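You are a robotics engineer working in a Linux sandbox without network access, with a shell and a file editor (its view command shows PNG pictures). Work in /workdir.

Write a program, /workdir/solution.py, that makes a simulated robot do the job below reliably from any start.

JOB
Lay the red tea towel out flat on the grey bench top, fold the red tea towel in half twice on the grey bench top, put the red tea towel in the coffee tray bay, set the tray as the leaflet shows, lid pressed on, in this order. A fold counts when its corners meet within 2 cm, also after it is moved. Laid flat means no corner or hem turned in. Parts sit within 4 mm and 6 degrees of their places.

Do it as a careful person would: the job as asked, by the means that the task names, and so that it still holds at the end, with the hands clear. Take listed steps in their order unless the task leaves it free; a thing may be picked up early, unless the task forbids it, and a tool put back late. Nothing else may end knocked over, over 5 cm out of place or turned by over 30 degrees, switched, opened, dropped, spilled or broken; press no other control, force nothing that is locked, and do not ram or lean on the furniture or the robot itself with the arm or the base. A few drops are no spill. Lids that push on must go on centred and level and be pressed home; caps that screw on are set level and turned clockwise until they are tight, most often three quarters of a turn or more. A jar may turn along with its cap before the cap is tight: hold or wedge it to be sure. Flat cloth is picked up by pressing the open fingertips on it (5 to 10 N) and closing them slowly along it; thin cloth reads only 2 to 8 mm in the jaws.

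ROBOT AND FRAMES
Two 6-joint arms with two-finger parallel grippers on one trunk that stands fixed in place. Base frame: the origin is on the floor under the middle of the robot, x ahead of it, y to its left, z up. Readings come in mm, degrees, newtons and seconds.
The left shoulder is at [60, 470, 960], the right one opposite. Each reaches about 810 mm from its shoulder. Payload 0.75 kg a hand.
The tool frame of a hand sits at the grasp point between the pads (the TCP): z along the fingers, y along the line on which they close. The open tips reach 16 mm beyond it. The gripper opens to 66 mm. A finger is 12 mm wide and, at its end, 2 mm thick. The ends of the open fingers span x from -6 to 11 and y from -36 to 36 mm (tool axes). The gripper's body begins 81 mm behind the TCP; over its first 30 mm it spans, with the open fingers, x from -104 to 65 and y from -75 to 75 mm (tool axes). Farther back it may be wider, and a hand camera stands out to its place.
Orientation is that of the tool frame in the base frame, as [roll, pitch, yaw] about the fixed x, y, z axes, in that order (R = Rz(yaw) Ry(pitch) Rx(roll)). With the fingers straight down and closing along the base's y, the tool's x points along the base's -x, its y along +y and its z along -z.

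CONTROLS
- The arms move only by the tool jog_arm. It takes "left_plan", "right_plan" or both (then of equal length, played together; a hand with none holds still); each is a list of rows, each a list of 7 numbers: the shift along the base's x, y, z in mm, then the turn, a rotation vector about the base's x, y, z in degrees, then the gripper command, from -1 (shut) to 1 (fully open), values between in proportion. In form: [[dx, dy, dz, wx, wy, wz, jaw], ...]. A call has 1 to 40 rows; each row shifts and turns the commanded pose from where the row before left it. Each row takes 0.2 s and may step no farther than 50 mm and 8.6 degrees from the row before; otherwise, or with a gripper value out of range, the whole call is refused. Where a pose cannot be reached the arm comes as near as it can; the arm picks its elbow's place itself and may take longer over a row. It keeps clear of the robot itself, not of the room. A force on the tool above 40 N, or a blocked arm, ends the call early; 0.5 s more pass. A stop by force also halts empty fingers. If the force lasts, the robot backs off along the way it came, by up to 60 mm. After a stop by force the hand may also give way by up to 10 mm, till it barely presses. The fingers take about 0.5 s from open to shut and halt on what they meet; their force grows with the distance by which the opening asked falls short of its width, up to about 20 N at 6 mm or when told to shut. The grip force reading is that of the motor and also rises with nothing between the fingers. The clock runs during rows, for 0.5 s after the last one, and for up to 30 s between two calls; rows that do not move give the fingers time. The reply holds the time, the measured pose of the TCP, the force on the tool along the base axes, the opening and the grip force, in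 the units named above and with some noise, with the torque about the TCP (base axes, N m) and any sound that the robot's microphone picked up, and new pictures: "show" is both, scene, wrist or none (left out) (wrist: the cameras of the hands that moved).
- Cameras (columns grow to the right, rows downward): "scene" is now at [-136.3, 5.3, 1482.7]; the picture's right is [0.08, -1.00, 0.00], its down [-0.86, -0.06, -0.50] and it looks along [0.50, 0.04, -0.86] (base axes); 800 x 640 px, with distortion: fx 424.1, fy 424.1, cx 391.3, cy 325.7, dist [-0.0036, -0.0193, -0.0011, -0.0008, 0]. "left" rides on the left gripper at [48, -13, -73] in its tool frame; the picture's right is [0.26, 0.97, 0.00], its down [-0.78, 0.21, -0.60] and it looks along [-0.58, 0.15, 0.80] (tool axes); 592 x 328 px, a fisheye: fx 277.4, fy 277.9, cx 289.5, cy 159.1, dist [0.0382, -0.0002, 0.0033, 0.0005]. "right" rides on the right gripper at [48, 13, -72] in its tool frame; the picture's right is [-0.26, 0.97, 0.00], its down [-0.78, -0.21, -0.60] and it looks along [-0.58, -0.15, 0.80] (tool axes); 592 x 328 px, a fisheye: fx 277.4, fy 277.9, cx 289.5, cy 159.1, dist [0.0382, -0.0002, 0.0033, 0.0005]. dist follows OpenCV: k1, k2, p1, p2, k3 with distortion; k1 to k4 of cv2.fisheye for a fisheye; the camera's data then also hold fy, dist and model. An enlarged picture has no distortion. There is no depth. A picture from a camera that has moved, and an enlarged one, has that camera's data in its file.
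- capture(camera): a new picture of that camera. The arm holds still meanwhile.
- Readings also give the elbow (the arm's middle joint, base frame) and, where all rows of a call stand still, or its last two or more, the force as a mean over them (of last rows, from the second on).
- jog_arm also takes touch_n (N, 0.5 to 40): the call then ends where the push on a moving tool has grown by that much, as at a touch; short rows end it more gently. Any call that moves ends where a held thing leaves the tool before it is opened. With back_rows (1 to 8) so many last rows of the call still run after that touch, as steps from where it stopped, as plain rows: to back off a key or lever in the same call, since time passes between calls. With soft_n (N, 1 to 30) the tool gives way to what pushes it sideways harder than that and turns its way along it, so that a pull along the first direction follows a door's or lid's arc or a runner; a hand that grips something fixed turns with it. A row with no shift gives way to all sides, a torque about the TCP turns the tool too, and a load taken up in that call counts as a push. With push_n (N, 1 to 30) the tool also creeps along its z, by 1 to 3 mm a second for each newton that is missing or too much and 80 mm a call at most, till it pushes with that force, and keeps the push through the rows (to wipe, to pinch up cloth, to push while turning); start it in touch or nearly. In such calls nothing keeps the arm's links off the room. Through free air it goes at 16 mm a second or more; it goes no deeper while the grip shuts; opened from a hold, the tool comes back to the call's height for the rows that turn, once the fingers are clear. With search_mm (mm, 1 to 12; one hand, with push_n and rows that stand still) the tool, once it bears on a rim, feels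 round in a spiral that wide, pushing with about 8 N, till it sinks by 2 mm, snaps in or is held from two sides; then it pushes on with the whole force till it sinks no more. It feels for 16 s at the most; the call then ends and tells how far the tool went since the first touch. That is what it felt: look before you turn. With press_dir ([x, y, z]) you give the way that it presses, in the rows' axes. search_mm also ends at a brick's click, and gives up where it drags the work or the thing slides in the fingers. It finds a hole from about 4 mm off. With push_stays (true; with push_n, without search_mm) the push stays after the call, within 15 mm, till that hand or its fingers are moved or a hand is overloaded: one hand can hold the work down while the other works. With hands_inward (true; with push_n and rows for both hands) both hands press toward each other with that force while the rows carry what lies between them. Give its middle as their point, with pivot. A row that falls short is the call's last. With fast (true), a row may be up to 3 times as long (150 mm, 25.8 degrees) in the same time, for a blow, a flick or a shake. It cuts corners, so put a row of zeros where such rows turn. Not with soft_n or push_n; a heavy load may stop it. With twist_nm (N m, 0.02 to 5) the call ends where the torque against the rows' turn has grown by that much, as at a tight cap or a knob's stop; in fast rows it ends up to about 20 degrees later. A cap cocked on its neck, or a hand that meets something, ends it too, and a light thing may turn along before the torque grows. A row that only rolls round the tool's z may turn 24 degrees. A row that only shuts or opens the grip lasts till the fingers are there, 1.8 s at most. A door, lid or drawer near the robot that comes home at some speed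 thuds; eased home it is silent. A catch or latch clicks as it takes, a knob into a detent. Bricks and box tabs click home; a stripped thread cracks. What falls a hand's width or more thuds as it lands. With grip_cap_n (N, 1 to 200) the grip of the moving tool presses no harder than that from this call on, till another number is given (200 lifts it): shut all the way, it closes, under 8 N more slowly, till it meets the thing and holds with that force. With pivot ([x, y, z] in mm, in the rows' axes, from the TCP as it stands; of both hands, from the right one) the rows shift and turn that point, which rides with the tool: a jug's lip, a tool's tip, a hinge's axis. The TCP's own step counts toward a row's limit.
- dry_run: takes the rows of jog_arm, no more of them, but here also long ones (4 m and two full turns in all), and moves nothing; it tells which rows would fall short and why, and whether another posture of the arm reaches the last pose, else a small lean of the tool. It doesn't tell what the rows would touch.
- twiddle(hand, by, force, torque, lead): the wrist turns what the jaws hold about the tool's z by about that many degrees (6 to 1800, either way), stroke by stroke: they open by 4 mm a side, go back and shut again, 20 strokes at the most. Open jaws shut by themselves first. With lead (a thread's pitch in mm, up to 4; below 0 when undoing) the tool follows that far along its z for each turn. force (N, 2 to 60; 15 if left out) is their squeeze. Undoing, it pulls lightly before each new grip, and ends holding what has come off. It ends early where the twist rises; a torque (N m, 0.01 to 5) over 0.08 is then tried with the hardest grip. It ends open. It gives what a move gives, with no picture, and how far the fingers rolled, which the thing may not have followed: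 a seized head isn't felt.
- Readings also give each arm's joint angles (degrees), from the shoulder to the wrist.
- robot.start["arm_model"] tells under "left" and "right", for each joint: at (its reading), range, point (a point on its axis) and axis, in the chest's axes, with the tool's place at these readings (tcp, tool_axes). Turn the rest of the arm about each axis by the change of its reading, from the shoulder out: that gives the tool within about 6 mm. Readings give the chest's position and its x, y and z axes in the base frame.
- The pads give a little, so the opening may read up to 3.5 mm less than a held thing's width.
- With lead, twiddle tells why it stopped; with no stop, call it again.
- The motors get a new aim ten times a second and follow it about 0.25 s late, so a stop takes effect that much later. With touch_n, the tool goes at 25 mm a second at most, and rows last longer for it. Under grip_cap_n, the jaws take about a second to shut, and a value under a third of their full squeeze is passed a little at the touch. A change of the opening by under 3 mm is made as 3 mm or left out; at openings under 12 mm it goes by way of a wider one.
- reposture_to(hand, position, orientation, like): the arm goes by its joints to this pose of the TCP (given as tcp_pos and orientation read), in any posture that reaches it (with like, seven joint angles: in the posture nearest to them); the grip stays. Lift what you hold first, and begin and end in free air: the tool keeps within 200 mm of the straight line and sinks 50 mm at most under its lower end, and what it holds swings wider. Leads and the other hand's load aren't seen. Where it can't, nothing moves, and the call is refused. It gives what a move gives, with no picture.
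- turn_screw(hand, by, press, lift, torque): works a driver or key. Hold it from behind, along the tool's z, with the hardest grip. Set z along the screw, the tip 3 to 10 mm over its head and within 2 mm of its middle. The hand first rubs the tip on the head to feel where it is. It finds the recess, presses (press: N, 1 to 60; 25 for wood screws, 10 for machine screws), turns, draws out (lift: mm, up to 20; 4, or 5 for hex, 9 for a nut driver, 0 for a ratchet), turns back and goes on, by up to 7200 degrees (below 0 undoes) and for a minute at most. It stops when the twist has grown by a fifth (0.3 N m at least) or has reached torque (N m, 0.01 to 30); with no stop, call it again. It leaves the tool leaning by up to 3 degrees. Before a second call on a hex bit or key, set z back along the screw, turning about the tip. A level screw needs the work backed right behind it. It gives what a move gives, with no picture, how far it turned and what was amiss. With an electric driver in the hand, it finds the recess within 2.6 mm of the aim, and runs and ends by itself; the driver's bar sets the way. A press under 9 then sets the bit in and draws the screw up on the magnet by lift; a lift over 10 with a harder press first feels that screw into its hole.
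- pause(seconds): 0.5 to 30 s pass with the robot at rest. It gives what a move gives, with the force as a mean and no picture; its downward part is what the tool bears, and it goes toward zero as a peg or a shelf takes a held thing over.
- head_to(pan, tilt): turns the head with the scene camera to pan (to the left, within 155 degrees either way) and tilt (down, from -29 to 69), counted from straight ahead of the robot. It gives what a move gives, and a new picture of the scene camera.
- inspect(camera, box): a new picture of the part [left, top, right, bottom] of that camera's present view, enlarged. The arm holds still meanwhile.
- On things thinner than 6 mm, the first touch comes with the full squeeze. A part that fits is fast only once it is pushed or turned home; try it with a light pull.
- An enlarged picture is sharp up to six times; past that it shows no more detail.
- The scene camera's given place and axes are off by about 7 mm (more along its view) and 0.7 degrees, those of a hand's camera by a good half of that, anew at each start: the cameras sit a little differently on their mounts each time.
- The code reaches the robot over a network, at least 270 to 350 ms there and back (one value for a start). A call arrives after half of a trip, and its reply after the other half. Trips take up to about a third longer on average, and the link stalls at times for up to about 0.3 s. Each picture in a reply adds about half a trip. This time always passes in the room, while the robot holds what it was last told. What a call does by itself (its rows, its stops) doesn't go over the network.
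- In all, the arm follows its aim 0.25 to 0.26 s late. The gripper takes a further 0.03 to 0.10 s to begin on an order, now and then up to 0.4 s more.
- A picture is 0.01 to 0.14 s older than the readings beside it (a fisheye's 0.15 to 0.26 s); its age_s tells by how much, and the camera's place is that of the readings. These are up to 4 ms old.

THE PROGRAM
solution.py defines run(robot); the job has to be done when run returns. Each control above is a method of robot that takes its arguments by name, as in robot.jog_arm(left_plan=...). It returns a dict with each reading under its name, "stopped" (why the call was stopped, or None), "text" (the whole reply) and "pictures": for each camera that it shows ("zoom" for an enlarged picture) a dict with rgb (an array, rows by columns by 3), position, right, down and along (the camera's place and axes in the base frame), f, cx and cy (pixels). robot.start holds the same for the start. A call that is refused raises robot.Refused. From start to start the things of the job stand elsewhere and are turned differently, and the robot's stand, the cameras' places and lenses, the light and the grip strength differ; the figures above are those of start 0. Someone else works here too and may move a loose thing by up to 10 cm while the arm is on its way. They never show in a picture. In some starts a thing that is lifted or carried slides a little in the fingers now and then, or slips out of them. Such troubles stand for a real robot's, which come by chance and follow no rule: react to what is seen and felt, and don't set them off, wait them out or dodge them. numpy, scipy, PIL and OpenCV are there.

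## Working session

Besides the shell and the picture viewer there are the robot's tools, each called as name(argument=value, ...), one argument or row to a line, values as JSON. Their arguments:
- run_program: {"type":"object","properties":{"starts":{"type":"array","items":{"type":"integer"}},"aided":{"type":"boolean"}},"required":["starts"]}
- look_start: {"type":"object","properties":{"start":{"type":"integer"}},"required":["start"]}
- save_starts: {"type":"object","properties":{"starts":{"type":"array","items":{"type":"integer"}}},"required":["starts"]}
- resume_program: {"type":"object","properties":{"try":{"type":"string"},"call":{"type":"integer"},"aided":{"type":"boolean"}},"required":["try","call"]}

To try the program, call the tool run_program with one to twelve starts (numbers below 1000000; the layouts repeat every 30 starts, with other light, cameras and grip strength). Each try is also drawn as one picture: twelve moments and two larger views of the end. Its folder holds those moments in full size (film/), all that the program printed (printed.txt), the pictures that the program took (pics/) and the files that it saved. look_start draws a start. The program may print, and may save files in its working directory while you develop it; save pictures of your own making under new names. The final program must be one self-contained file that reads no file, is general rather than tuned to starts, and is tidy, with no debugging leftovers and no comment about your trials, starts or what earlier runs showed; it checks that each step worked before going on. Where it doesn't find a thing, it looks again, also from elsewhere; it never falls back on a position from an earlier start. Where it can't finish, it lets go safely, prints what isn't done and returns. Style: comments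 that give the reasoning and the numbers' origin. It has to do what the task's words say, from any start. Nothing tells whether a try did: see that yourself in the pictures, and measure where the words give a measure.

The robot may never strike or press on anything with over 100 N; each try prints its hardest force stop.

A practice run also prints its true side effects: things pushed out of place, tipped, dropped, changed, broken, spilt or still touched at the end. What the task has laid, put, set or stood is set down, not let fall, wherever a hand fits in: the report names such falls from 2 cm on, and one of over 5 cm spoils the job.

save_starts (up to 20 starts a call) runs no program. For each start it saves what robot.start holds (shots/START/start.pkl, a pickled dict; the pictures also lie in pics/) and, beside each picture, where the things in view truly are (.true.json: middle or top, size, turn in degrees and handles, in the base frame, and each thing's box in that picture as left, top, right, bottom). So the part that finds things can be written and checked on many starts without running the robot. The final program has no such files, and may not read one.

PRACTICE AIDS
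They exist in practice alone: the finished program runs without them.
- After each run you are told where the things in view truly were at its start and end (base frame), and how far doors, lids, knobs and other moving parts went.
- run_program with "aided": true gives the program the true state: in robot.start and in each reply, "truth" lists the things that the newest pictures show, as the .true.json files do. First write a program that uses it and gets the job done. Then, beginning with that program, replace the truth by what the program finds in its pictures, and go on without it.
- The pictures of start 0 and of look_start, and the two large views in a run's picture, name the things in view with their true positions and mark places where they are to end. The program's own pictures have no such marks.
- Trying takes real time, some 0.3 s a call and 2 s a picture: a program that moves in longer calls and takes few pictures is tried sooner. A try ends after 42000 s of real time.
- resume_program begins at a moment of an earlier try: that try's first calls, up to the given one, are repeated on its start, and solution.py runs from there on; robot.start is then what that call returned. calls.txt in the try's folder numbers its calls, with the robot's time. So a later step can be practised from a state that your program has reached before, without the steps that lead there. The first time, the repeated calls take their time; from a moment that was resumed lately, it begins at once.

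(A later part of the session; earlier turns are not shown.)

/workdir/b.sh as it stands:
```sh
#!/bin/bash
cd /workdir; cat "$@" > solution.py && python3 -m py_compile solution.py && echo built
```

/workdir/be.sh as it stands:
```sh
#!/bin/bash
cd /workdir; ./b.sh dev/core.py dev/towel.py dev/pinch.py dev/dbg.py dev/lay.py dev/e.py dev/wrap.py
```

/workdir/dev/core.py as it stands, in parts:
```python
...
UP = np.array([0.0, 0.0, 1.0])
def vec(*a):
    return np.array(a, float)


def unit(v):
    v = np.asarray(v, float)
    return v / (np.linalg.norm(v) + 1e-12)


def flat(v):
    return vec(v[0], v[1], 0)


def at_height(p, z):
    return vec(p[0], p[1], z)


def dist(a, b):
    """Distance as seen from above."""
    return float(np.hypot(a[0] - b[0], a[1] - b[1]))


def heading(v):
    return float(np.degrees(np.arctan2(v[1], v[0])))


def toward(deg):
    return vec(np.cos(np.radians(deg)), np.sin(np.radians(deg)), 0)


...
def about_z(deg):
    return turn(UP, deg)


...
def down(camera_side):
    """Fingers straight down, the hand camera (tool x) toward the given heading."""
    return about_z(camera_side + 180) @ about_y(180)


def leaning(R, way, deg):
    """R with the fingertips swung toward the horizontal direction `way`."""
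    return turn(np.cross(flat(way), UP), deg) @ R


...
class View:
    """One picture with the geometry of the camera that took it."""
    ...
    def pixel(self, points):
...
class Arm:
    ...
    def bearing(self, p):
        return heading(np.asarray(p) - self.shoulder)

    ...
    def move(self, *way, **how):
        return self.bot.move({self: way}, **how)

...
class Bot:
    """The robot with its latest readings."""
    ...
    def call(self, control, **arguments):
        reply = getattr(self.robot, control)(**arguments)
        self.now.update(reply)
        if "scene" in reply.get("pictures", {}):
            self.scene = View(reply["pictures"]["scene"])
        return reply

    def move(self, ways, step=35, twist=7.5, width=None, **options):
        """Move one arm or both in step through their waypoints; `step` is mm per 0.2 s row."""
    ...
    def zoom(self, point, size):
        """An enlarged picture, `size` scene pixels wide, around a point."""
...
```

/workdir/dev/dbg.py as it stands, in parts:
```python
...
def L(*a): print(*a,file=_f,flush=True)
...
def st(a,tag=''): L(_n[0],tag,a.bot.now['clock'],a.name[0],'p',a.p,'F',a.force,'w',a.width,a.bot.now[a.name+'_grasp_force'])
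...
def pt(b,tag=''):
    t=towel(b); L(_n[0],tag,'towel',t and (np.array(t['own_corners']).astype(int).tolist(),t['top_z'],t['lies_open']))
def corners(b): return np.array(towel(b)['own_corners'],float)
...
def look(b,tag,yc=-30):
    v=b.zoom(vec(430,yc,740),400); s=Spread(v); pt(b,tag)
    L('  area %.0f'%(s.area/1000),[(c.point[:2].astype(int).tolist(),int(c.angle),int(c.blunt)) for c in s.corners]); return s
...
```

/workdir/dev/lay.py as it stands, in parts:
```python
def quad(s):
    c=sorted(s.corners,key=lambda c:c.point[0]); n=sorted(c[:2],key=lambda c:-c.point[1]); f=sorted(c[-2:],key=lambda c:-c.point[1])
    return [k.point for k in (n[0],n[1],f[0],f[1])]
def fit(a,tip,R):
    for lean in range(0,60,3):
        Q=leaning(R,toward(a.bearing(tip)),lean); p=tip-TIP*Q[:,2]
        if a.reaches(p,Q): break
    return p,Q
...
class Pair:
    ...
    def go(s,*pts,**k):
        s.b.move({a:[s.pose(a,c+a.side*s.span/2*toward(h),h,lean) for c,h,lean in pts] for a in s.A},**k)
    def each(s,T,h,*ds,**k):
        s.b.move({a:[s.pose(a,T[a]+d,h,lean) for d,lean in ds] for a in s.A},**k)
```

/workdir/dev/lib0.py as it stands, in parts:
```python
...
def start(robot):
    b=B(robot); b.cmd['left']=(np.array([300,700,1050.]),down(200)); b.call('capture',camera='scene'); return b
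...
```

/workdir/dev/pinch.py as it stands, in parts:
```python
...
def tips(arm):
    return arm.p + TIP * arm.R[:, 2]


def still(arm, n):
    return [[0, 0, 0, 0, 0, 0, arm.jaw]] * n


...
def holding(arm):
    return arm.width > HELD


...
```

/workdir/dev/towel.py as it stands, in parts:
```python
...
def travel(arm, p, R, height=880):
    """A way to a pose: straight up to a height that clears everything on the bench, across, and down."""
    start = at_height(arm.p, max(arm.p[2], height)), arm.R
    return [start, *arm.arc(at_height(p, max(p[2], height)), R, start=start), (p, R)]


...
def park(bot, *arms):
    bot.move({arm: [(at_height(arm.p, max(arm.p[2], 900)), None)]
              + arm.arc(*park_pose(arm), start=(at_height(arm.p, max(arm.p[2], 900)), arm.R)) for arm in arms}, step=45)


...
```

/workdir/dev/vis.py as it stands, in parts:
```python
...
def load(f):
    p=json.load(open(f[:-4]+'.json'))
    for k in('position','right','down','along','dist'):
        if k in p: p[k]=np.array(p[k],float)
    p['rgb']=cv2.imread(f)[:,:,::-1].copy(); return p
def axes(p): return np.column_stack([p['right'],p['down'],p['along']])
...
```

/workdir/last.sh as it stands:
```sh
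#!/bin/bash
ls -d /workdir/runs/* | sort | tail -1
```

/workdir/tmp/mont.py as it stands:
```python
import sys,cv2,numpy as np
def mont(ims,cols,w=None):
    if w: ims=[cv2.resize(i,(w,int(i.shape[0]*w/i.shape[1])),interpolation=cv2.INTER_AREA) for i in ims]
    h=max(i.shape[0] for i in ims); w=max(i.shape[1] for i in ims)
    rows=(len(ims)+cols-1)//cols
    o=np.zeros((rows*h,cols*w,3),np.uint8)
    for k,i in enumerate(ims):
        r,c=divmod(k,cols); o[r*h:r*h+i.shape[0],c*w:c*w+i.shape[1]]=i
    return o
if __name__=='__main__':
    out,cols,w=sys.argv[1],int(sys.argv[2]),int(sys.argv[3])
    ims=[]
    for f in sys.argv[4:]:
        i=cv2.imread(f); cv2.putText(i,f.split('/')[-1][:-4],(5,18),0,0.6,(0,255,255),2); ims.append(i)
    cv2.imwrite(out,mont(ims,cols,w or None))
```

```bash
cd /workdir && d=$(./last.sh); cat $d/log.txt | cut -c1-170 | grep -v "STOP.*torque"; python3 tmp/mont.py tmp/m.png 4 400 $(ls $d/pics/*.png | tail -8)
```

```text
1  towel ([[311, 164, 768], [292, -182, 761], [520, -235, 741], [569, 153, 741]], 774.0, 0.9)
2  293.6 l p [ 387.   152.8 1055.1] F [ 0.9 -2.9 -2.8] w 2.8 4.3
2  293.6 r p [ 387.7 -192.8 1070. ] F [-0.1  2.4 -3.1] w 2.8 3.8
4  towel ([[388, 169, 1055], [386, -198, 1055], [404, -216, 788], [410, 169, 774]], 1071.0, 0.11)
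5  301.1 l p [522.9 154.3 915.5] F [-4.1  0.4 -0.4] w 2.8 4.0
5  301.1 r p [ 524.4 -190.2  905.8] F [-6.1 -0.5  0.1] w 2.8 3.3
6  towel ([[527, 170, 912], [532, -200, 888], [405, -196, 741], [430, 190, 741]], 917.0, 0.49)
call 6
[445. 170. 741.] [ 420. -176.  741.]
   STOP 7 stopped in row 9 (right hand): the held thing left the tool; the commanded pose is now the measured 
10  309.3 l p [436.7 169.1 778.5] F [ 0.3 -1.8  2.1] w 2.8 4.5
10  309.3 r p [ 411.8 -174.6  777. ] F [0.3 0.9 1.7] w 0.0 20.8
11  towel ([[446, 184, 779], [452, -128, 742], [431, -183, 741], [424, 196, 741]], 790.0, 0.53)
call 11
18  towel ([[428, 188, 749], [452, -128, 742], [431, -183, 741], [424, 196, 741]], 769.0, 0.54)
call 18
```

View /workdir/tmp/m.png

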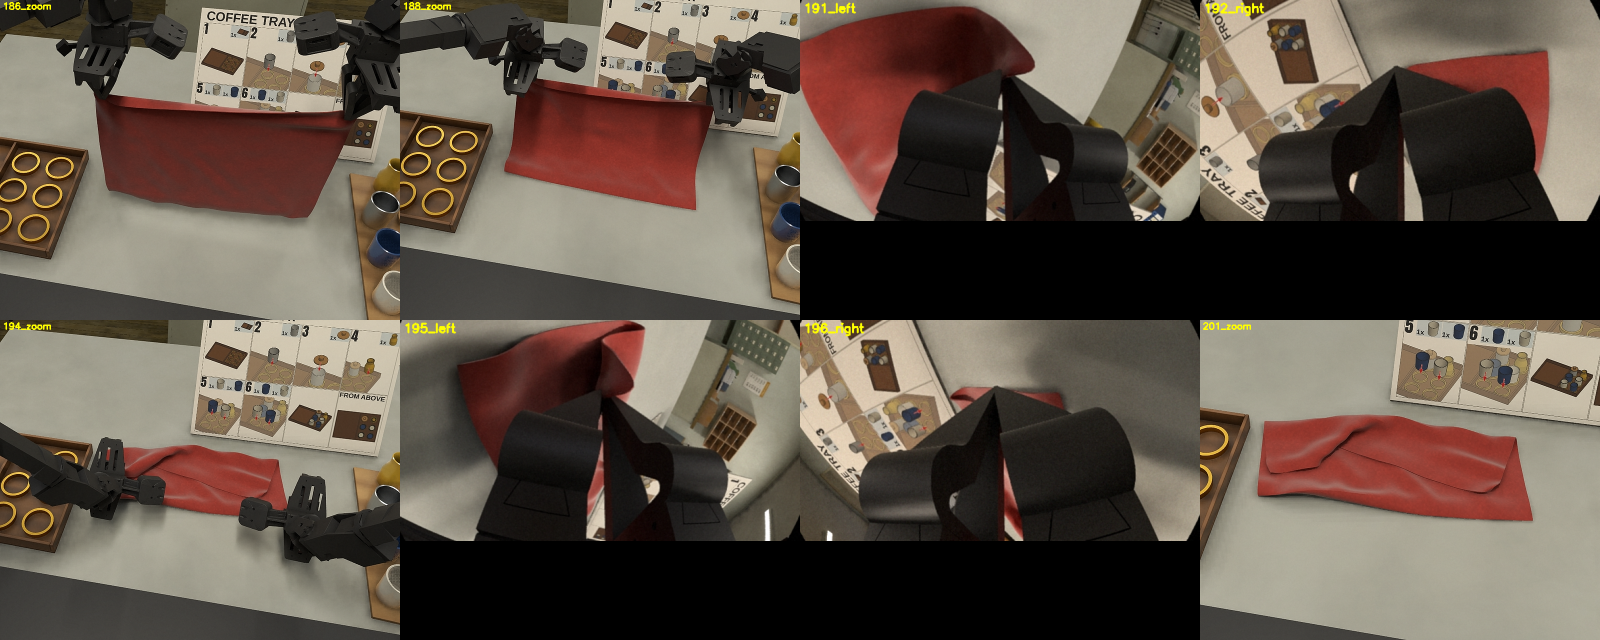

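```bash
cd /workdir; grep -h -o -E "^[0-9]+ (caught|pinched|closed|lifted|got|heap)[^F]*F \[[^]]*\] w [0-9.]+ [0-9.]+" runs/0[2-4]*/log.txt | awk '{print $2,$(NF-1),$NF}' | sort | uniq -c | awk '{printf "%s:%s/%s(x%s)  ",$2,$3,$4,$1} END{print ""}'; sed -n '/^def run/,$p' runs/042_start2/solution.py | head -30; cat runs/042_start2/log.txt | cut -c1-150 | head -40
```

```text
caught:1.4/27.3(x1)  caught:1.8/26.7(x1)  caught:1.8/26.8(x1)  caught:1.8/28.1(x1)  closed:0.0/20.7(x1)  closed:1.8/26.9(x1)  closed:1.8/3.6(x1)  closed:2.1/3.0(x1)  closed:2.1/4.0(x1)  lifted:0.0/0.0(x1)  lifted:2.8/26.9(x1)  lifted:3.1/9.4(x1)  lifted:6.6/20.6(x1)  pinched:0.0/19.7(x1)  pinched:0.0/2.0(x1)  pinched:0.0/20.9(x1)  pinched:0.0/6.1(x1)  pinched:0.0/9.6(x1)  pinched:1.0/26.6(x1)  pinched:1.8/27.1(x2)  pinched:1.8/27.4(x1)  pinched:16.4/0.2(x1)  pinched:2.1/27.1(x2)  pinched:2.4/17.9(x1)  pinched:2.4/22.3(x1)  pinched:2.4/26.7(x1)  pinched:2.4/26.9(x2)  pinched:2.4/27.0(x1)  pinched:2.4/27.2(x1)  pinched:2.8/26.6(x1)  pinched:2.8/8.6(x1)  pinched:3.1/26.8(x1)  pinched:3.1/3.3(x1)  pinched:3.5/4.0(x1)  pinched:3.8/11.3(x1)  pinched:37.8/0.1(x1)  pinched:38.5/0.0(x1)  pinched:4.5/3.0(x1)  pinched:4.5/7.5(x1)  pinched:4.9/4.7(x1)  pinched:45.8/0.0(x1)  pinched:50.0/0.3(x1)  pinched:6.3/4.2(x1)  pinched:6.6/11.8(x1)  pinched:6.6/3.4(x1)  pinched:6.6/4.6(x1)  pinched:6.6/6.7(x1)  pinched:7.3/22.5(x1)  pinched:7.3/3.1(x1)  pinched:7.7/8.3(x1)  pinched:9.8/26.4(x1)  
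def run(robot):
    b=Bot(robot); l,r=b.left,b.right; b.call('capture',camera='scene')
    for tilt in (5,-5):
      for soft in (1,):
        R=leaning(down(180),vec(0,1,0),tilt); p=vec(420,-285,757)
        r.move(*travel(r,p+10*UP,R),width=50)
        for k in range(3):
            rep=r.rows([[0,0,0,0,0,0,r.jaw]]*10,push_n=10,press_dir=[0,0,-1],soft_n=soft); L(tilt,soft,rep['right_orientation'],rep['right_torque'],r.p,r.force)
        r.go(r.p+30*UP)
    park(b,r)
    for (depth,along,sweep,h) in ((24,20,1,15),(30,20,1,15),(30,20,0,15),(36,20,1,25),(42,20,1,25)):
      s=look(b,'now'); nl,nr,fl,fr=quad(s)
      for a,c,o,sg in ((r,nr,nl,-1),(l,fl,fr,-1)):
        e=unit(o-c); n=sg*np.cross(UP,e); w=depth+14
        C0=corners(b); i=np.argmin(np.hypot(*(C0-c)[:,:2].T))
        sh=pinch(b,{a:(c+along*e+(depth-w/2)*n,n)},s,width=w,sweep=sweep)
        p0=a.p; a.go(p0+50*UP,step=15); b.zoom(a.p,90); d=corners(b)[i]-a.p
        L('>>',depth,along,sweep,a.name,'held w',a.width,'corner along %.0f in %.0f up-from-tips %.0f'%(d@e,d@n,d[2]+16))
        a.go(p0+h*UP,step=10); a.grip(50); a.go(a.p+40*UP,step=15); park(b,a); b.call('capture',camera='scene'); d=corners(b)[i]-C0[i]
        L('>>   released along %.0f in %.0f z %.0f'%(d@e,d@n,d[2]))
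    look(b,'end')
_run=run
def run(robot):
    try: _run(robot)
    except Exception:
        import traceback; L(traceback.format_exc()[-900:])
5 1 [-180.0, 2.3, -179.3] [-0.57, -0.26, 0.01] [ 420.9 -280.7  774.1] [-3.9  0.1 11.8]
5 1 [-175.5, 3.1, -179.2] [-0.47, -0.16, 0.07] [ 421.4 -283.3  770.7] [-2.2 -1.2 10.4]
5 1 [-171.8, 4.0, -179.2] [-0.34, -0.14, 0.11] [ 422.  -284.6  767.6] [-0.9 -0.1  9.2]
-5 1 [-171.5, 1.9, -179.4] [-0.45, -0.14, 0.12] [ 421.8 -287.2  768.3] [-1.9 -1.3  9.7]
-5 1 [-167.6, 2.7, -179.1] [-0.35, -0.11, 0.08] [ 422.2 -289.6  765.3] [-1.6 -2.2  9.6]
-5 1 [-167.3, 2.3, -179.8] [0.16, 0.11, 0.07] [ 420.1 -289.7  760.8] [-2.6 -1.  11.8]
13 now towel ([[282, 170, 749], [269, -213, 741], [561, -225, 741], [564, 167, 741]], 757.0, 0.98)
  area 118 [([564, 169], 91, 2), ([282, 178], 90, 3), ([262, -218], 92, 1), ([559, -229], 94, 2)]
   shift [7.5 1.5] misfit 0.8 74
   STOP 18 stopped in row 19 (right hand): the torque grew by the amount asked; the commanded pose is now the m
   level 5.1 [ 275.9 -194.5  756.4]
19 pinched in 10.3 s, off aim [18.   3.9 -0.3] 274.4 r p [ 293.7 -193.1  756.7] F [-2.5 -2.4  6. ] w 1.0 26.6
>> 24 20 1 right held w 1.0 corner along -17 in 1 up-from-tips 6
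>>   released along -16 in 6 z 3
   shift [  3. -15.] misfit 1.0 93
    31 left hand out of reach, approached as far as the arm can: row 15 (row 15: joint 2 at its end (1 is at the shoulder); short by 0.0 mm and 1.0
   level 1.2 [563.3 136.1 761.2]
    32 left hand out of reach, approached as far as the arm can: row 4 (row 4: joint 2 at its end (1 is at the shoulder); short by 0.0 mm and 0.0 d
32 pinched in 7.5 s, off aim [0.9 0.2 1.1] 300.8 l p [562.8 136.6 758. ] F [ 4.5 -3.4 12.1] w 37.8 0.1
>> 24 20 1 left held w 1.8 corner along -14 in -6 up-from-tips -2
>>   released along 2 in -21 z 0
40 now towel ([[289, 177, 741], [280, -217, 744], [574, -220, 741], [583, 162, 741]], 751.0, 0.99)
  area 121 [([589, 168], 88, 7), ([281, 182], 89, 1), ([274, -224], 89, 3), ([571, -225], 95, 2)]
   shift [7.5 1.5] misfit 0.9 80
   STOP 45 stopped in row 20 (right hand): the torque grew by the amount asked; the commanded pose is now the m
   level 4.5 [ 289.  -201.2  756.4]
46 pinched in 10.3 s, off aim [19.6  5.7 -0.4] 331.3 r p [ 309.6 -197.4  756.6] F [-4.1 -1.4  4.5] w 1.8 27.1
>> 30 20 1 right held w 1.8 corner along -17 in 0 up-from-tips 18
>>   released along -1 in 0 z 2
   shift [  1.5 -12. ] misfit 1.4 66
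    58 left hand out of reach, approached as far as the arm can: row 13 (row 13: joint 2 at its end (1 is at the shoulder); short by 0.0 mm and 0.0
   level -0.4 [588.1 139.6 764.9]
59 pinched in 9.1 s, off aim [-9.1  2.1  4.1] 360.1 l p [572.9 142.8 760.6] F [ 9.3 -3.9  7.7] w 4.5 7.5
>> 30 20 1 left held w 1.4 corner along -15 in 0 up-from-tips 7
>>   released along -6 in -3 z 11
67 now towel ([[295, 180, 741], [279, -214, 745], [572, -223, 741], [585, 168, 752]], 752.0, 1.0)
  area 121 [([587, 176], 88, 2), ([287, 185], 89, 2), ([273, -220], 91, 2), ([570, -227], 94, 2)]
   shift [6. 3.] misfit 1.0 72
   STOP 72 stopped in row 20 (right hand): the torque grew by the amount asked; the commanded pose is now the m
   level 4.7 [ 289.3 -195.6  756.3]
```

```bash
cd /workdir && grep -E "^>>|pinched" runs/042_start2/log.txt | cut -c1-130 | tail -18; python3 tmp/mont.py tmp/m.png 5 320 $(ls runs/042_start2/pics/*zoom.png | tail -16 | awk 'NR%3!=1')
```

```text
32 pinched in 7.5 s, off aim [0.9 0.2 1.1] 300.8 l p [562.8 136.6 758. ] F [ 4.5 -3.4 12.1] w 37.8 0.1
>> 24 20 1 left held w 1.8 corner along -14 in -6 up-from-tips -2
>>   released along 2 in -21 z 0
46 pinched in 10.3 s, off aim [19.6  5.7 -0.4] 331.3 r p [ 309.6 -197.4  756.6] F [-4.1 -1.4  4.5] w 1.8 27.1
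>> 30 20 1 right held w 1.8 corner along -17 in 0 up-from-tips 18
>>   released along -1 in 0 z 2
59 pinched in 9.1 s, off aim [-9.1  2.1  4.1] 360.1 l p [572.9 142.8 760.6] F [ 9.3 -3.9  7.7] w 4.5 7.5
>> 30 20 1 left held w 1.4 corner along -15 in 0 up-from-tips 7
>>   released along -6 in -3 z 11
73 pinched in 10.3 s, off aim [ 4.2  4.7 -0.5] 390.0 r p [ 292.6 -193.5  756.5] F [-2.2 -0.6  7.2] w 7.7 8.3
>> 30 20 0 right held w 1.8 corner along -10 in 0 up-from-tips 22
>>   released along 0 in -25 z -3
86 pinched in 7.4 s, off aim [-0.2  1.9  3.9] 416.6 l p [582.  134.1 760.7] F [-18.2  10.4   4.8] w 38.5 0.0
>> 30 20 0 left held w 1.0 corner along -13 in -1 up-from-tips 2
>>   released along -10 in -20 z -8
100 pinched in 10.9 s, off aim [23.5  1.9 -0.5] 447.3 r p [ 300.1 -167.9  756.5] F [-3.6 -3.3  7.4] w 1.8 27.4
>> 36 20 1 right held w 1.8 corner along -2 in 1 up-from-tips 26
>>   released along -7 in -4 z -1
```

View /workdir/tmp/m.png

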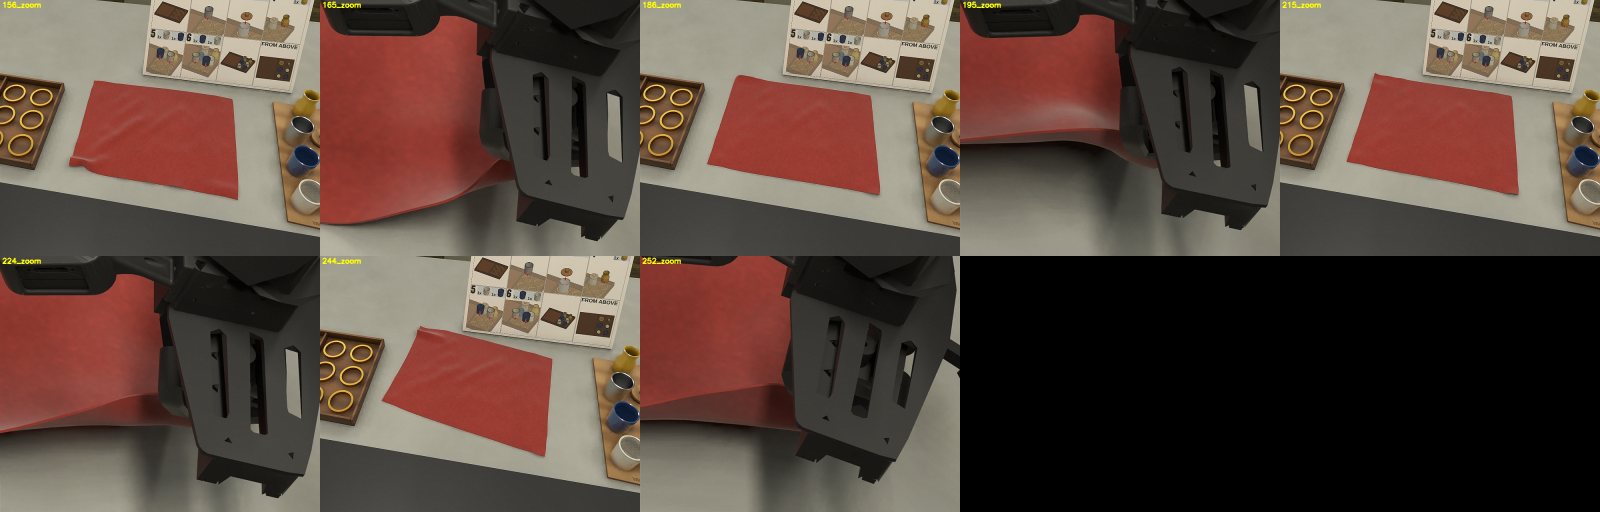

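```bash
cd /workdir && cat >> dev/lay.py <<'E'
def slew(b,frm,to,push=3):
    """two-hand press-drag; frm/to = {arm: point}"""
    A=list(frm); R={a:leaning(down(a.bearing(frm[a])+180),toward(a.bearing(frm[a])),15) for a in A}
    def pose(a,p,z): return fit(a,at_height(p,z),about_z(a.bearing(p)-a.bearing(frm[a]))@R[a])
    b.move({a:travel(a,*pose(a,frm[a],775)) for a in A},width=0,step=45); b.move({a:[pose(a,frm[a],752)] for a in A},step=10)
    opt=dict(push_n=push,press_dir=[0,0,-1])
    b.call('jog_arm',**{a.name+'_plan':still(a,8) for a in A},**opt)
    for a in A: st(a,'pressed')
    c0,c1=[sum(x.values())/2 for x in (frm,to)]; h0,h1=[heading(x[A[0]]-x[A[1]]) for x in (frm,to)]; half=dist(*frm.values())/2
    for k in range(3):
        b.move({a:[pose(a,c0+(c1-c0)*t+(1 if a is A[0] else -1)*half*toward(h0+(h1-h0)*t),tips(a)[2]) for t in (k+np.array([1,2,3])/3)/3] for a in A},step=4,**opt); b.call('capture',camera='scene'); pt(b)
        for a in A: st(a,'  ')
    b.move({a:[(a.p+45*UP,None)] for a in A},step=12)
E
cat > dev/e.py <<'E'
def run(robot):
    b=Bot(robot); l,r=b.left,b.right; b.call('capture',camera='scene'); pt(b)
    for a in (l,r): a.jaw=-1
    P=Pair(b,346,90); th=90; e=toward(th); n=toward(th-90); c=vec(380,-20,740); m=flat(tips(l)+tips(r))/2
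    P.go((m+vec(20,0,800),90,0),(m+vec(90,0,950),90,0),(c+305*UP-10*n,th,0),step=30); st(l); st(r); b.call('pause',seconds=0.5)
    P.go(*[(c+s*n+z*UP,th,k) for s,z,k in ((-5,285,0),(15,260,5),(135,150,20))],step=14); st(l); st(r); b.zoom(vec(430,0,800),400); pt(b); L('call',_n[0])
    C=corners(b); low=C[C[:,2]<760]; T={l:low[np.argmax(low[:,1])]-23*e+18*n,r:low[np.argmin(low[:,1])]+23*e+18*n}; L(T[l],T[r])
    P.each(T,th,*[(s*n+z*UP,k) for s,z,k in ((85,110,25),(45,65,35),(15,35,45),(0,20,45))],step=10); st(l); st(r); b.zoom(vec(430,0,800),400); pt(b); L('call',_n[0])
    if not (holding(l) and holding(r)): return
    b.move({a:[(a.p,None)] for a in (l,r)},width=30); b.call('pause',seconds=0.5)
    b.move({a:[(a.p-50*a.R[:,2],None)] for a in (l,r)},step=12); park(b,l,r)
    s=look(b,'folded'); L('call',_n[0]); nl,nr,fl,fr=quad(s)
    a,z=(nl+fl)/2,(nr+fr)/2; u=unit(a-z); th=35; c=vec(345,-15,742)
    slew(b,{l:a-40*u,r:z+40*u},{l:c+355*toward(th),r:c+40*toward(th)}); park(b,l,r); look(b,'turned'); L('call',_n[0])
E
./be.sh
```

```text
built
```

resume_program(
  try="runs/052_start2",
  call=140,
  aided=true,
)

```text
start 2: the program ran to its end; ended at 348 s after 24 calls; force stops 0; side effects: none; picture: runs/054_start2/film.png
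truly, at the start (base frame, mm): red tea towel middle [332.0, 327.0, 761.0], its own corners [[353.0, 397.0, 743.0], [428.0, 305.0, 763.0], [341.0, 194.0, 741.0], [248.0, 415.0, 741.0]], 26% lying open; grey bench top top [575.0, 10.0, 740.0], turned -90.0 degrees; coffee tray bay top [395.0, -17.0, 745.0], turned -90.0 degrees; espresso cup middle [280.0, -345.0, 777.0], turned -94.0 degrees; espresso cup middle [364.0, -351.0, 777.0], turned -94.0 degrees; espresso cup middle [275.0, -429.0, 777.0], turned -94.0 degrees; espresso cup middle [345.0, -438.0, 777.0], turned 4.0 degrees; sugar pot middle [448.0, -356.0, 779.0], turned -94.0 degrees; milk flask middle [535.0, -395.0, 786.0], turned 73.0 degrees; sugar pot lid middle [455.0, -427.0, 762.0], turned 178.0 degrees; coffee tray middle [395.0, -100.0, 755.0], turned -90.0 degrees; crockery board middle [397.0, -395.0, 744.0], turned -94.0 degrees; leaflet middle [705.0, -180.0, 873.0], turned -90.0 degrees
truly, at the end (base frame, mm): red tea towel middle [502.0, 89.0, 743.0], its own corners [[614.0, 242.0, 759.0], [334.0, 15.0, 744.0], [319.0, 9.0, 741.0], [615.0, 250.0, 741.0]], 51% lying open; grey bench top top [575.0, 10.0, 740.0], turned -90.0 degrees; coffee tray bay top [394.0, 513.0, 745.0], turned -91.0 degrees; espresso cup middle [280.0, -345.0, 777.0], turned -94.0 degrees; espresso cup middle [364.0, -351.0, 777.0], turned -94.0 degrees; espresso cup middle [275.0, -429.0, 777.0], turned -94.0 degrees; espresso cup middle [345.0, -438.0, 777.0], turned 4.0 degrees; sugar pot middle [448.0, -356.0, 779.0], turned -94.0 degrees; milk flask middle [535.0, -395.0, 786.0], turned 73.0 degrees; sugar pot lid middle [455.0, -427.0, 762.0], turned 178.0 degrees; coffee tray middle [392.0, 430.0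, 755.0], turned -91.0 degrees; crockery board middle [397.0, -395.0, 744.0], turned -94.0 degrees
```

```bash
cd /workdir && d=$(./last.sh); cat $d/log.txt | cut -c1-170 | grep -v "STOP.*torque"; python3 tmp/mont.py tmp/m.png 3 520 $(ls $d/pics/*zoom.png | tail -3)
```

```text
1  towel ([[311, 164, 768], [292, -182, 761], [520, -235, 741], [569, 153, 741]], 774.0, 0.9)
2  293.0 l p [ 366.9  150.7 1057.9] F [ 0.6 -2.2 -2.8] w 2.8 4.6
2  293.0 r p [ 369.  -188.7 1064.5] F [ 0.   0.8 -2.3] w 2.8 3.1
4  298.7 l p [504.  148.8 906.8] F [-4.8  1.8 -0.3] w 2.8 4.5
4  298.7 r p [ 505.8 -187.4  905. ] F [-5.2 -0.6  0. ] w 2.8 3.1
5  towel ([[506, 166, 906], [514, -197, 887], [388, -203, 741], [405, 182, 741]], 906.0, 0.5)
call 5
[423. 159. 741.] [ 406. -180.  741.]
6  304.3 l p [412.5 156.8 771.3] F [ 0.7 -4.   1.9] w 2.8 3.4
6  304.3 r p [ 394.8 -178.3  772. ] F [1.1 5.  1.4] w 2.8 2.9
7  towel ([[421, 172, 773], [417, -198, 762], [389, -202, 741], [405, 182, 741]], 783.0, 0.5)
call 7
12 folded towel ([[409, 173, 763], [393, -187, 744], [388, -201, 741], [404, 182, 741]], 763.0, 0.5)
  area 60 [([524, 191], 88, 2), ([382, 191], 93, 3), ([365, -208], 90, 2), ([518, -214], 83, 2)]
call 12
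15 pressed 324.5 l p [449.3 151.6 761.9] F [0.2 0.  6.1] w 0.0 21.4
15 pressed 324.5 r p [ 440.9 -173.5  759.2] F [-1.9 -1.   7.8] w 0.0 21.1
17  towel ([[486, 213, 758], [371, -136, 744], [364, -150, 741], [479, 221, 741]], 758.0, 0.51)
17    329.8 l p [521.2 178.4 761.8] F [-5.5  2.7  5.4] w 0.0 21.4
17    329.8 r p [ 417.3 -131.3  759.1] F [-1.8 -4.6  6.3] w 0.0 21.1
19  towel ([[554, 236, 756], [344, -59, 744], [332, -70, 741], [549, 244, 741]], 758.0, 0.5)
19    335.0 l p [581.1 193.3 761.5] F [-8.   4.2  6.1] w 0.0 20.8
19    335.0 r p [384.8 -68.2 758.3] F [-2.7 -4.4  5.1] w 0.0 21.0
21  towel ([[619, 240, 756], [336, 15, 745], [319, 8, 741], [616, 250, 741]], 758.0, 0.5)
21    340.4 l p [635.7 193.7 761.7] F [-9.9  3.9  5. ] w 0.0 21.3
21    340.4 r p [372.2   0.3 757.6] F [-3.7 -6.1  4.8] w 0.0 21.5
24 turned towel ([[614, 242, 759], [334, 15, 744], [319, 9, 741], [615, 250, 741]], 759.0, 0.51)
  area 60 [([605, 273], 101, 4), ([300, 22], 88, 1), ([392, -92], 90, 6), ([709, 170], 81, 5)]
call 24
```

View /workdir/tmp/m.png

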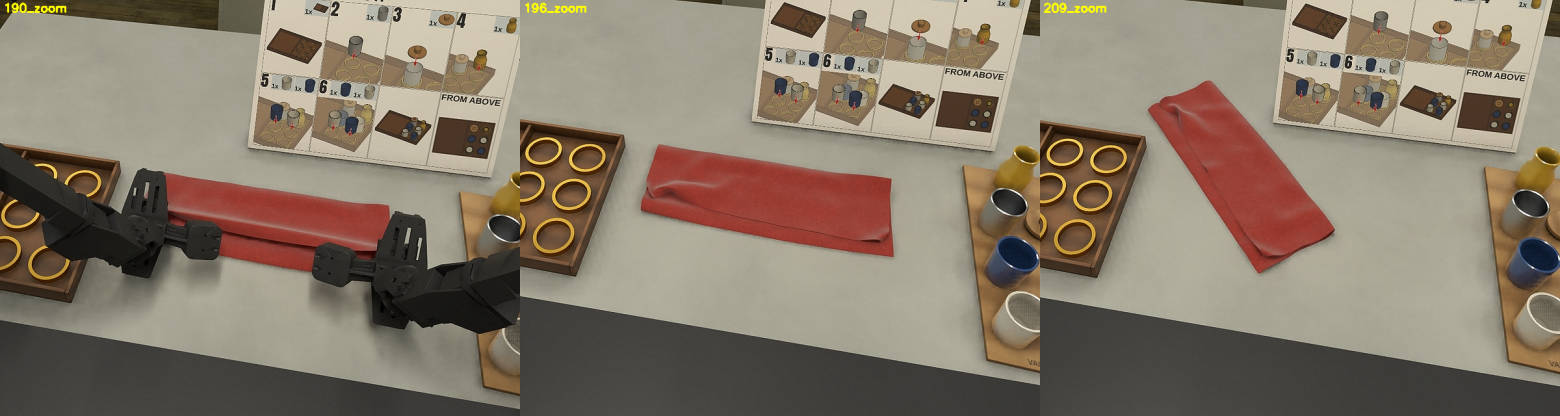

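```bash
cd /workdir
python3 - <<'E'
import sys,json,cv2,numpy as np
exec(open('dev/core.py').read())
ims=[]
for f in ['runs/052_start2/pics/'+x for x in sorted(__import__('os').listdir('runs/052_start2/pics')) if x.endswith('png') and ('left' in x or 'right' in x)][:6]:
    im=cv2.imread(f); ims.append(cv2.resize(im[60:190,190:400],None,fx=2.5,fy=2.5,interpolation=cv2.INTER_CUBIC)); print(f)
cv2.imwrite('tmp/m.png',np.vstack([np.hstack(ims[:3]),np.hstack(ims[3:6])]))
print(open('shots/2/pics/000_left.json').read())
E
```

```text
runs/052_start2/pics/156_left.png
runs/052_start2/pics/162_left.png
runs/052_start2/pics/169_right.png
runs/052_start2/pics/175_right.png
runs/052_start2/pics/180_left.png
runs/052_start2/pics/181_right.png
{"position": [211.9, 115.3, 1160.2], "right": [-0.2525, 0.9675, 0.0179], "down": [0.7832, 0.1935, 0.591], "along": [0.5682, 0.1632, -0.8065], "f": 277.4, "cx": 289.5, "cy": 159.1, "fy": 277.9, "dist": [0.0382, -0.0002, 0.0033, 0.0005], "model": "fisheye", "age_s": 0.231}
```

View /workdir/tmp/m.png

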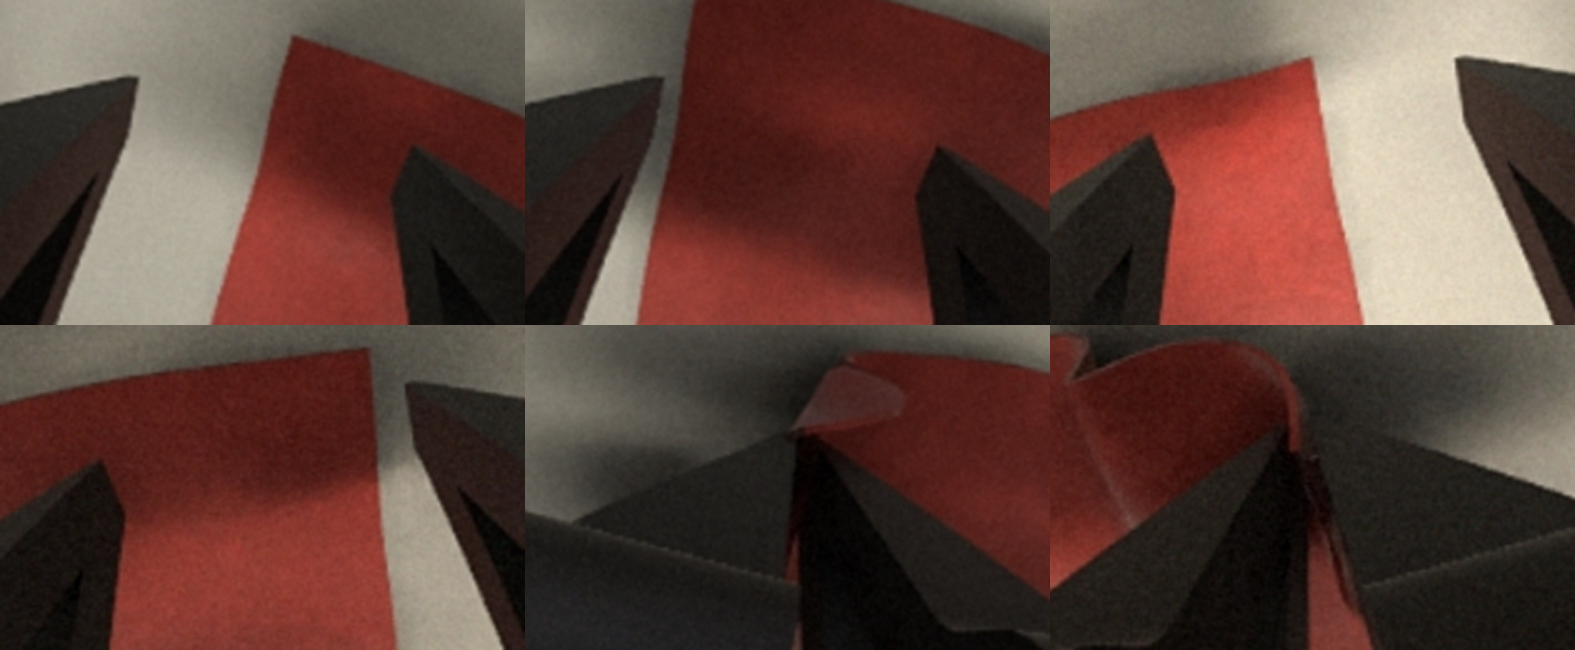

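```bash
cd /workdir && cat > tmp/tipcal.py <<'E'
import pickle,cv2,numpy as np
exec(open('dev/core.py').read())
np.set_printoptions(precision=1,suppress=True,linewidth=170)
ims=[]
for i in range(12):
    s=pickle.load(open(f'shots/{i}/start.pkl','rb'))
    for h in ('left','right'):
        v=View(s['pictures'][h]); p=np.array(s[h+'_tcp_pos']); R=Rotation.from_euler('xyz',s[h+'_orientation'],degrees=True).as_matrix()
        if i<5: print(i,h,(v.position-p)@R,(R.T@v.axes[:,2])*100,v.f,v.centre,s[h+'_gripper_width'])
        im=cv2.resize(v.rgb[60:200,180:410,::-1],None,fx=1.7,fy=1.7,interpolation=cv2.INTER_CUBIC)
        im=(255*(im/255.)**0.6).astype(np.uint8)
        for y in (-33,33):
            for x in (6,-6):
                u=(v.pixel(p+R@vec(x,y,16))-[180,60]+.5)*1.7-.5; cv2.circle(im,tuple(int(round(a)) for a in u),2,(0,255,0),-1)
        ims.append(im)
cv2.imwrite('tmp/m.png',np.vstack([np.hstack(ims[k:k+4]) for k in range(0,16,4)]))
E
python3 tmp/tipcal.py
```

```text
0 left [ 47.8 -12.3 -72.1] [-57.5  15.2  80.4] [277.4 277.9] [289.5 159.1] 65.9
0 right [ 47.2  12.2 -72.8] [-57.5 -15.4  80.3] [277.4 277.9] [289.5 159.1] 65.9
1 left [ 48.8 -12.9 -71.9] [-57.8  15.4  80.2] [277.4 277.9] [289.5 159.1] 65.9
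1 right [ 48.7  13.9 -72.8] [-57.9 -15.2  80.1] [277.4 277.9] [289.5 159.1] 65.9
2 left [ 47.9 -12.8 -72.1] [-57.7  15.3  80.2] [277.4 277.9] [289.5 159.1] 66.1
2 right [ 48.1  11.9 -72.7] [-57.7 -15.4  80.2] [277.4 277.9] [289.5 159.1] 66.1
3 left [ 48.4 -13.4 -72.3] [-57.7  15.2  80.2] [277.4 277.9] [289.5 159.1] 65.9
3 right [ 49.4  13.1 -72.6] [-57.7 -15.4  80.2] [277.4 277.9] [289.5 159.1] 65.9
4 left [ 48.7 -12.7 -71.7] [-57.7  15.3  80.2] [277.4 277.9] [289.5 159.1] 66.0
4 right [ 48.2  14.2 -72.8] [-57.7 -15.2  80.2] [277.4 277.9] [289.5 159.1] 66.0
```

View /workdir/tmp/m.png

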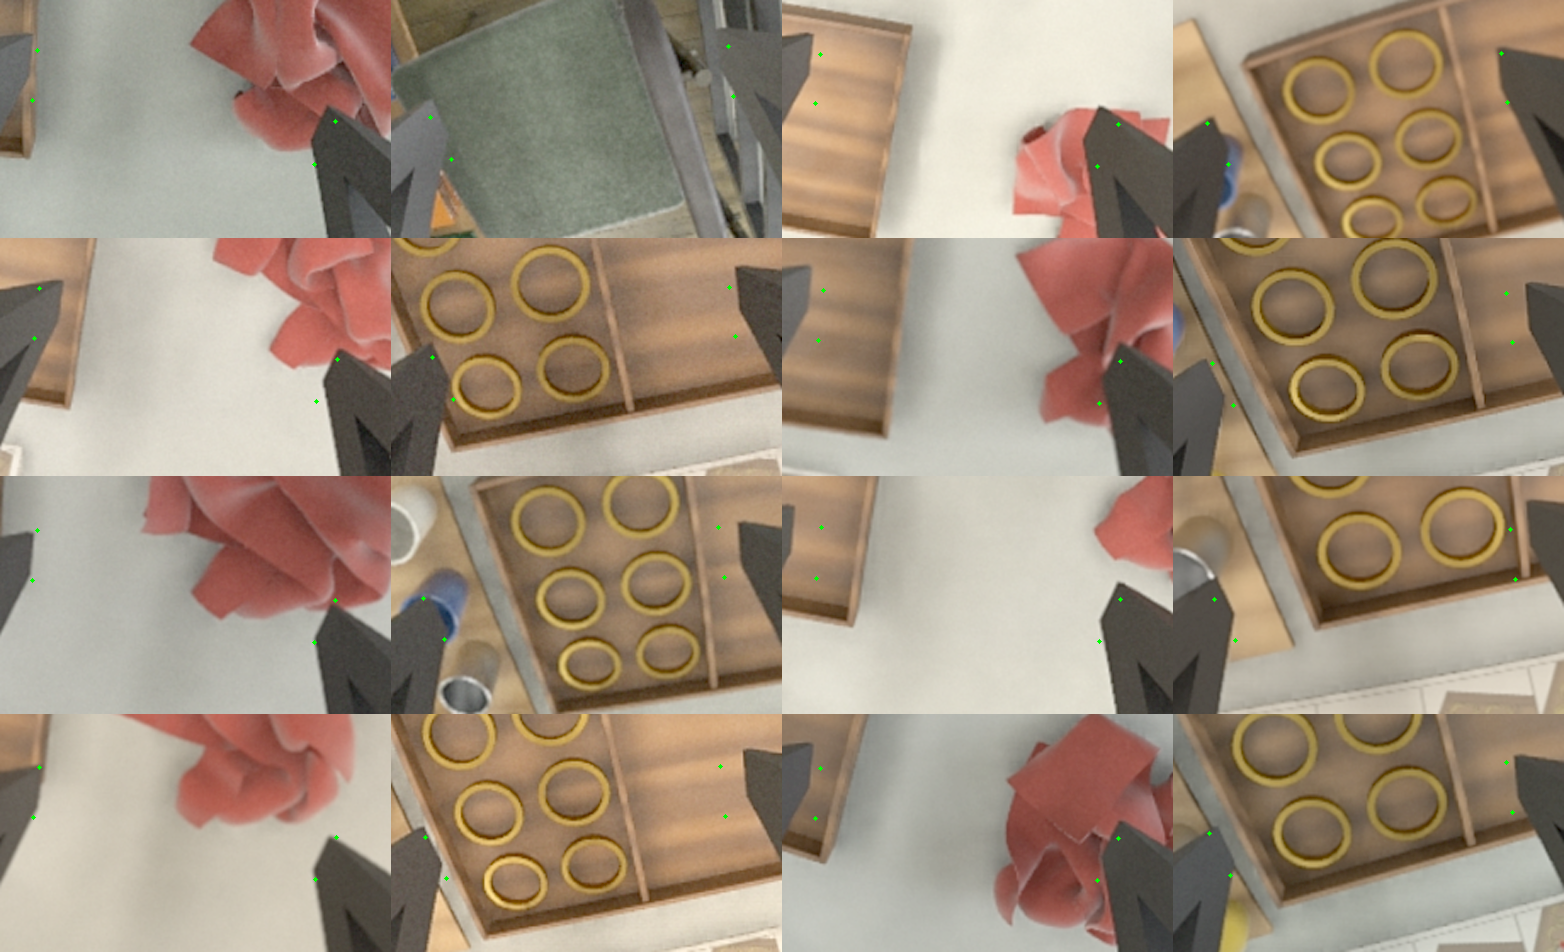

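```bash
cd /workdir && cat > tmp/tipcal2.py <<'E'
import pickle,cv2,json,numpy as np
exec(open('dev/core.py').read())
np.set_printoptions(precision=1,suppress=True,linewidth=170)
d=json.load(open('shots/2/pics/000_left.json'))
d.update(rgb=np.zeros((2,2,3)),position=[48,-13,-72.3],right=unit([.26,.966,0]),along=unit([-.577,.153,.802])); d['down']=np.cross(d['along'],d['right'])
px=lambda x,y:vec((x+.5)/2.5-.5+190,(y+.5)/2.5-.5+60)
w=22
def res(x):
    v=View(d); v.position=v.position+x[:3]; out=[]
    C=lambda s,t:vec(-6,s*w,16)+t*vec(x[3],0,-1); E=lambda s,t:vec(6,s*(w+2),16)+t*vec(x[4],s*x[5],-1)
    for P,u in ((vec(6,-w,16),(139,77)),(vec(-6,-w,16),(128,142)),(vec(6,w,16),(414,146)),(vec(-6,w,16),(391,196)),(C(-1,x[6]),(55,322)),(C(1,x[7]),(409,322)),(E(-1,x[8]),(0,105)),(E(1,x[9]),(524,215))):
        out+=list(v.pixel(P)-px(*u))
    return out
r=least_squares(res,[0,0,0,-.3,.2,.4,20,20,20,20]); print(np.round(r.x,2).tolist(),r.fun)
E
python3 tmp/tipcal2.py
```

```text
[-0.45, -2.64, -6.82, -0.05, 0.17, 0.38, 39.59, 27.18, 27.4, 22.02] [-1.8 -2.  -2.9 -0.2 -0.5 -1.9 -2.2  2.9  4.2  1.2  1.5 -0.3  0.  -0.  -0.  -0. ]
```

```bash
cd /workdir && cat > tmp/tipcal3.py <<'E'
import pickle,cv2,json,numpy as np
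exec(open('dev/core.py').read())
np.set_printoptions(precision=1,suppress=True,linewidth=170)
FINGER=np.array([[9.5,9.6,-4],[6,2,16],[6,0,16],[-6,0,16],[-7,0,-9]])
def find(v,p,R,w,s,F=FINGER):
    uv=v.pixel(p+((F+[0,w/2,0])*[1,s,1])@R.T)
    lo=np.floor(uv.min(0)).astype(int)-5; size=np.ceil(uv.max(0)).astype(int)+6-lo
    k=np.zeros(size[::-1],np.float32)
    for a,b in zip(uv[:-1],uv[1:]):
        n=vec((b-a)[1],-(b-a)[0]); n=-s*n/np.linalg.norm(n)
        for t in np.linspace(0,1,int(np.linalg.norm(b-a))*2+2):
            for side in (1,-1):
                x,y=np.round(a+(b-a)*t+side*1.5*n-lo).astype(int); k[y,x]+=side
    g=np.log(cv2.GaussianBlur(v.rgb.max(2).astype(np.float32),(0,0),0.7)+10)
    m=24; sc=cv2.matchTemplate(g[lo[1]-m:lo[1]+size[1]+m,lo[0]-m:lo[0]+size[0]+m],k/k.clip(0).sum(),cv2.TM_CCORR)
    _,best,_,at=cv2.minMaxLoc(sc); return vec(*at)-m,best,uv
out={};ims=[]
for i in range(40):
    s=pickle.load(open(f'shots/{i}/start.pkl','rb'))
    for h in ('left','right'):
        v=View(s['pictures'][h]); p=np.array(s[h+'_tcp_pos']); R=Rotation.from_euler('xyz',s[h+'_orientation'],degrees=True).as_matrix()
        im=cv2.resize(v.rgb[50:230,140:450,::-1],None,fx=1.3,fy=1.3,interpolation=cv2.INTER_CUBIC); im=(255*(im/255.)**0.6).astype(np.uint8)
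        row=[]
        for sg in (-1,1):
            d,sc,uv=find(v,p,R,66,sg); row+=[*d,sc]
            cv2.polylines(im,[np.round((uv+d-[140,50]+.5)*1.3-.5).astype(np.int32)],False,(0,255,0),1)
        cv2.putText(im,'%.2f %.2f'%(row[2],row[5]),(130,20),0,.6,(255,0,0),2)
        out.setdefault(h,[]).append(row); ims.append(im)
for h,a in out.items():
    a=np.array(a); ok=(a[:,2]>.35)&(a[:,5]>.35); print(h,ok.sum(),a[ok].mean(0),a[ok].std(0),'diff sd',(a[ok,:2]-a[ok,3:5]).std(0)); print(np.sort(a[:,[2,5]].min(1)).round(2).tolist()[:14])
cv2.imwrite('tmp/m.png',np.vstack([np.hstack(ims[k:k+4]) for k in range(0,12,4)]))
E
python3 tmp/tipcal3.py
```

```text
left 38 [-0.3 -9.1  0.6  3.  -6.7  0.8] [7.2 6.9 0.1 7.8 5.8 0.1] diff sd [7.5 2.9]
[0.31, 0.33, 0.42, 0.43, 0.43, 0.44, 0.46, 0.47, 0.48, 0.48, 0.49, 0.5, 0.53, 0.53]
right 36 [ -3.9  -6.8   0.5   2.  -10.3   0.7] [8.8 6.7 0.1 8.6 7.6 0.1] diff sd [10.3  4.1]
[0.18, 0.23, 0.26, 0.34, 0.37, 0.4, 0.4, 0.4, 0.41, 0.41, 0.42, 0.42, 0.42, 0.44]
```

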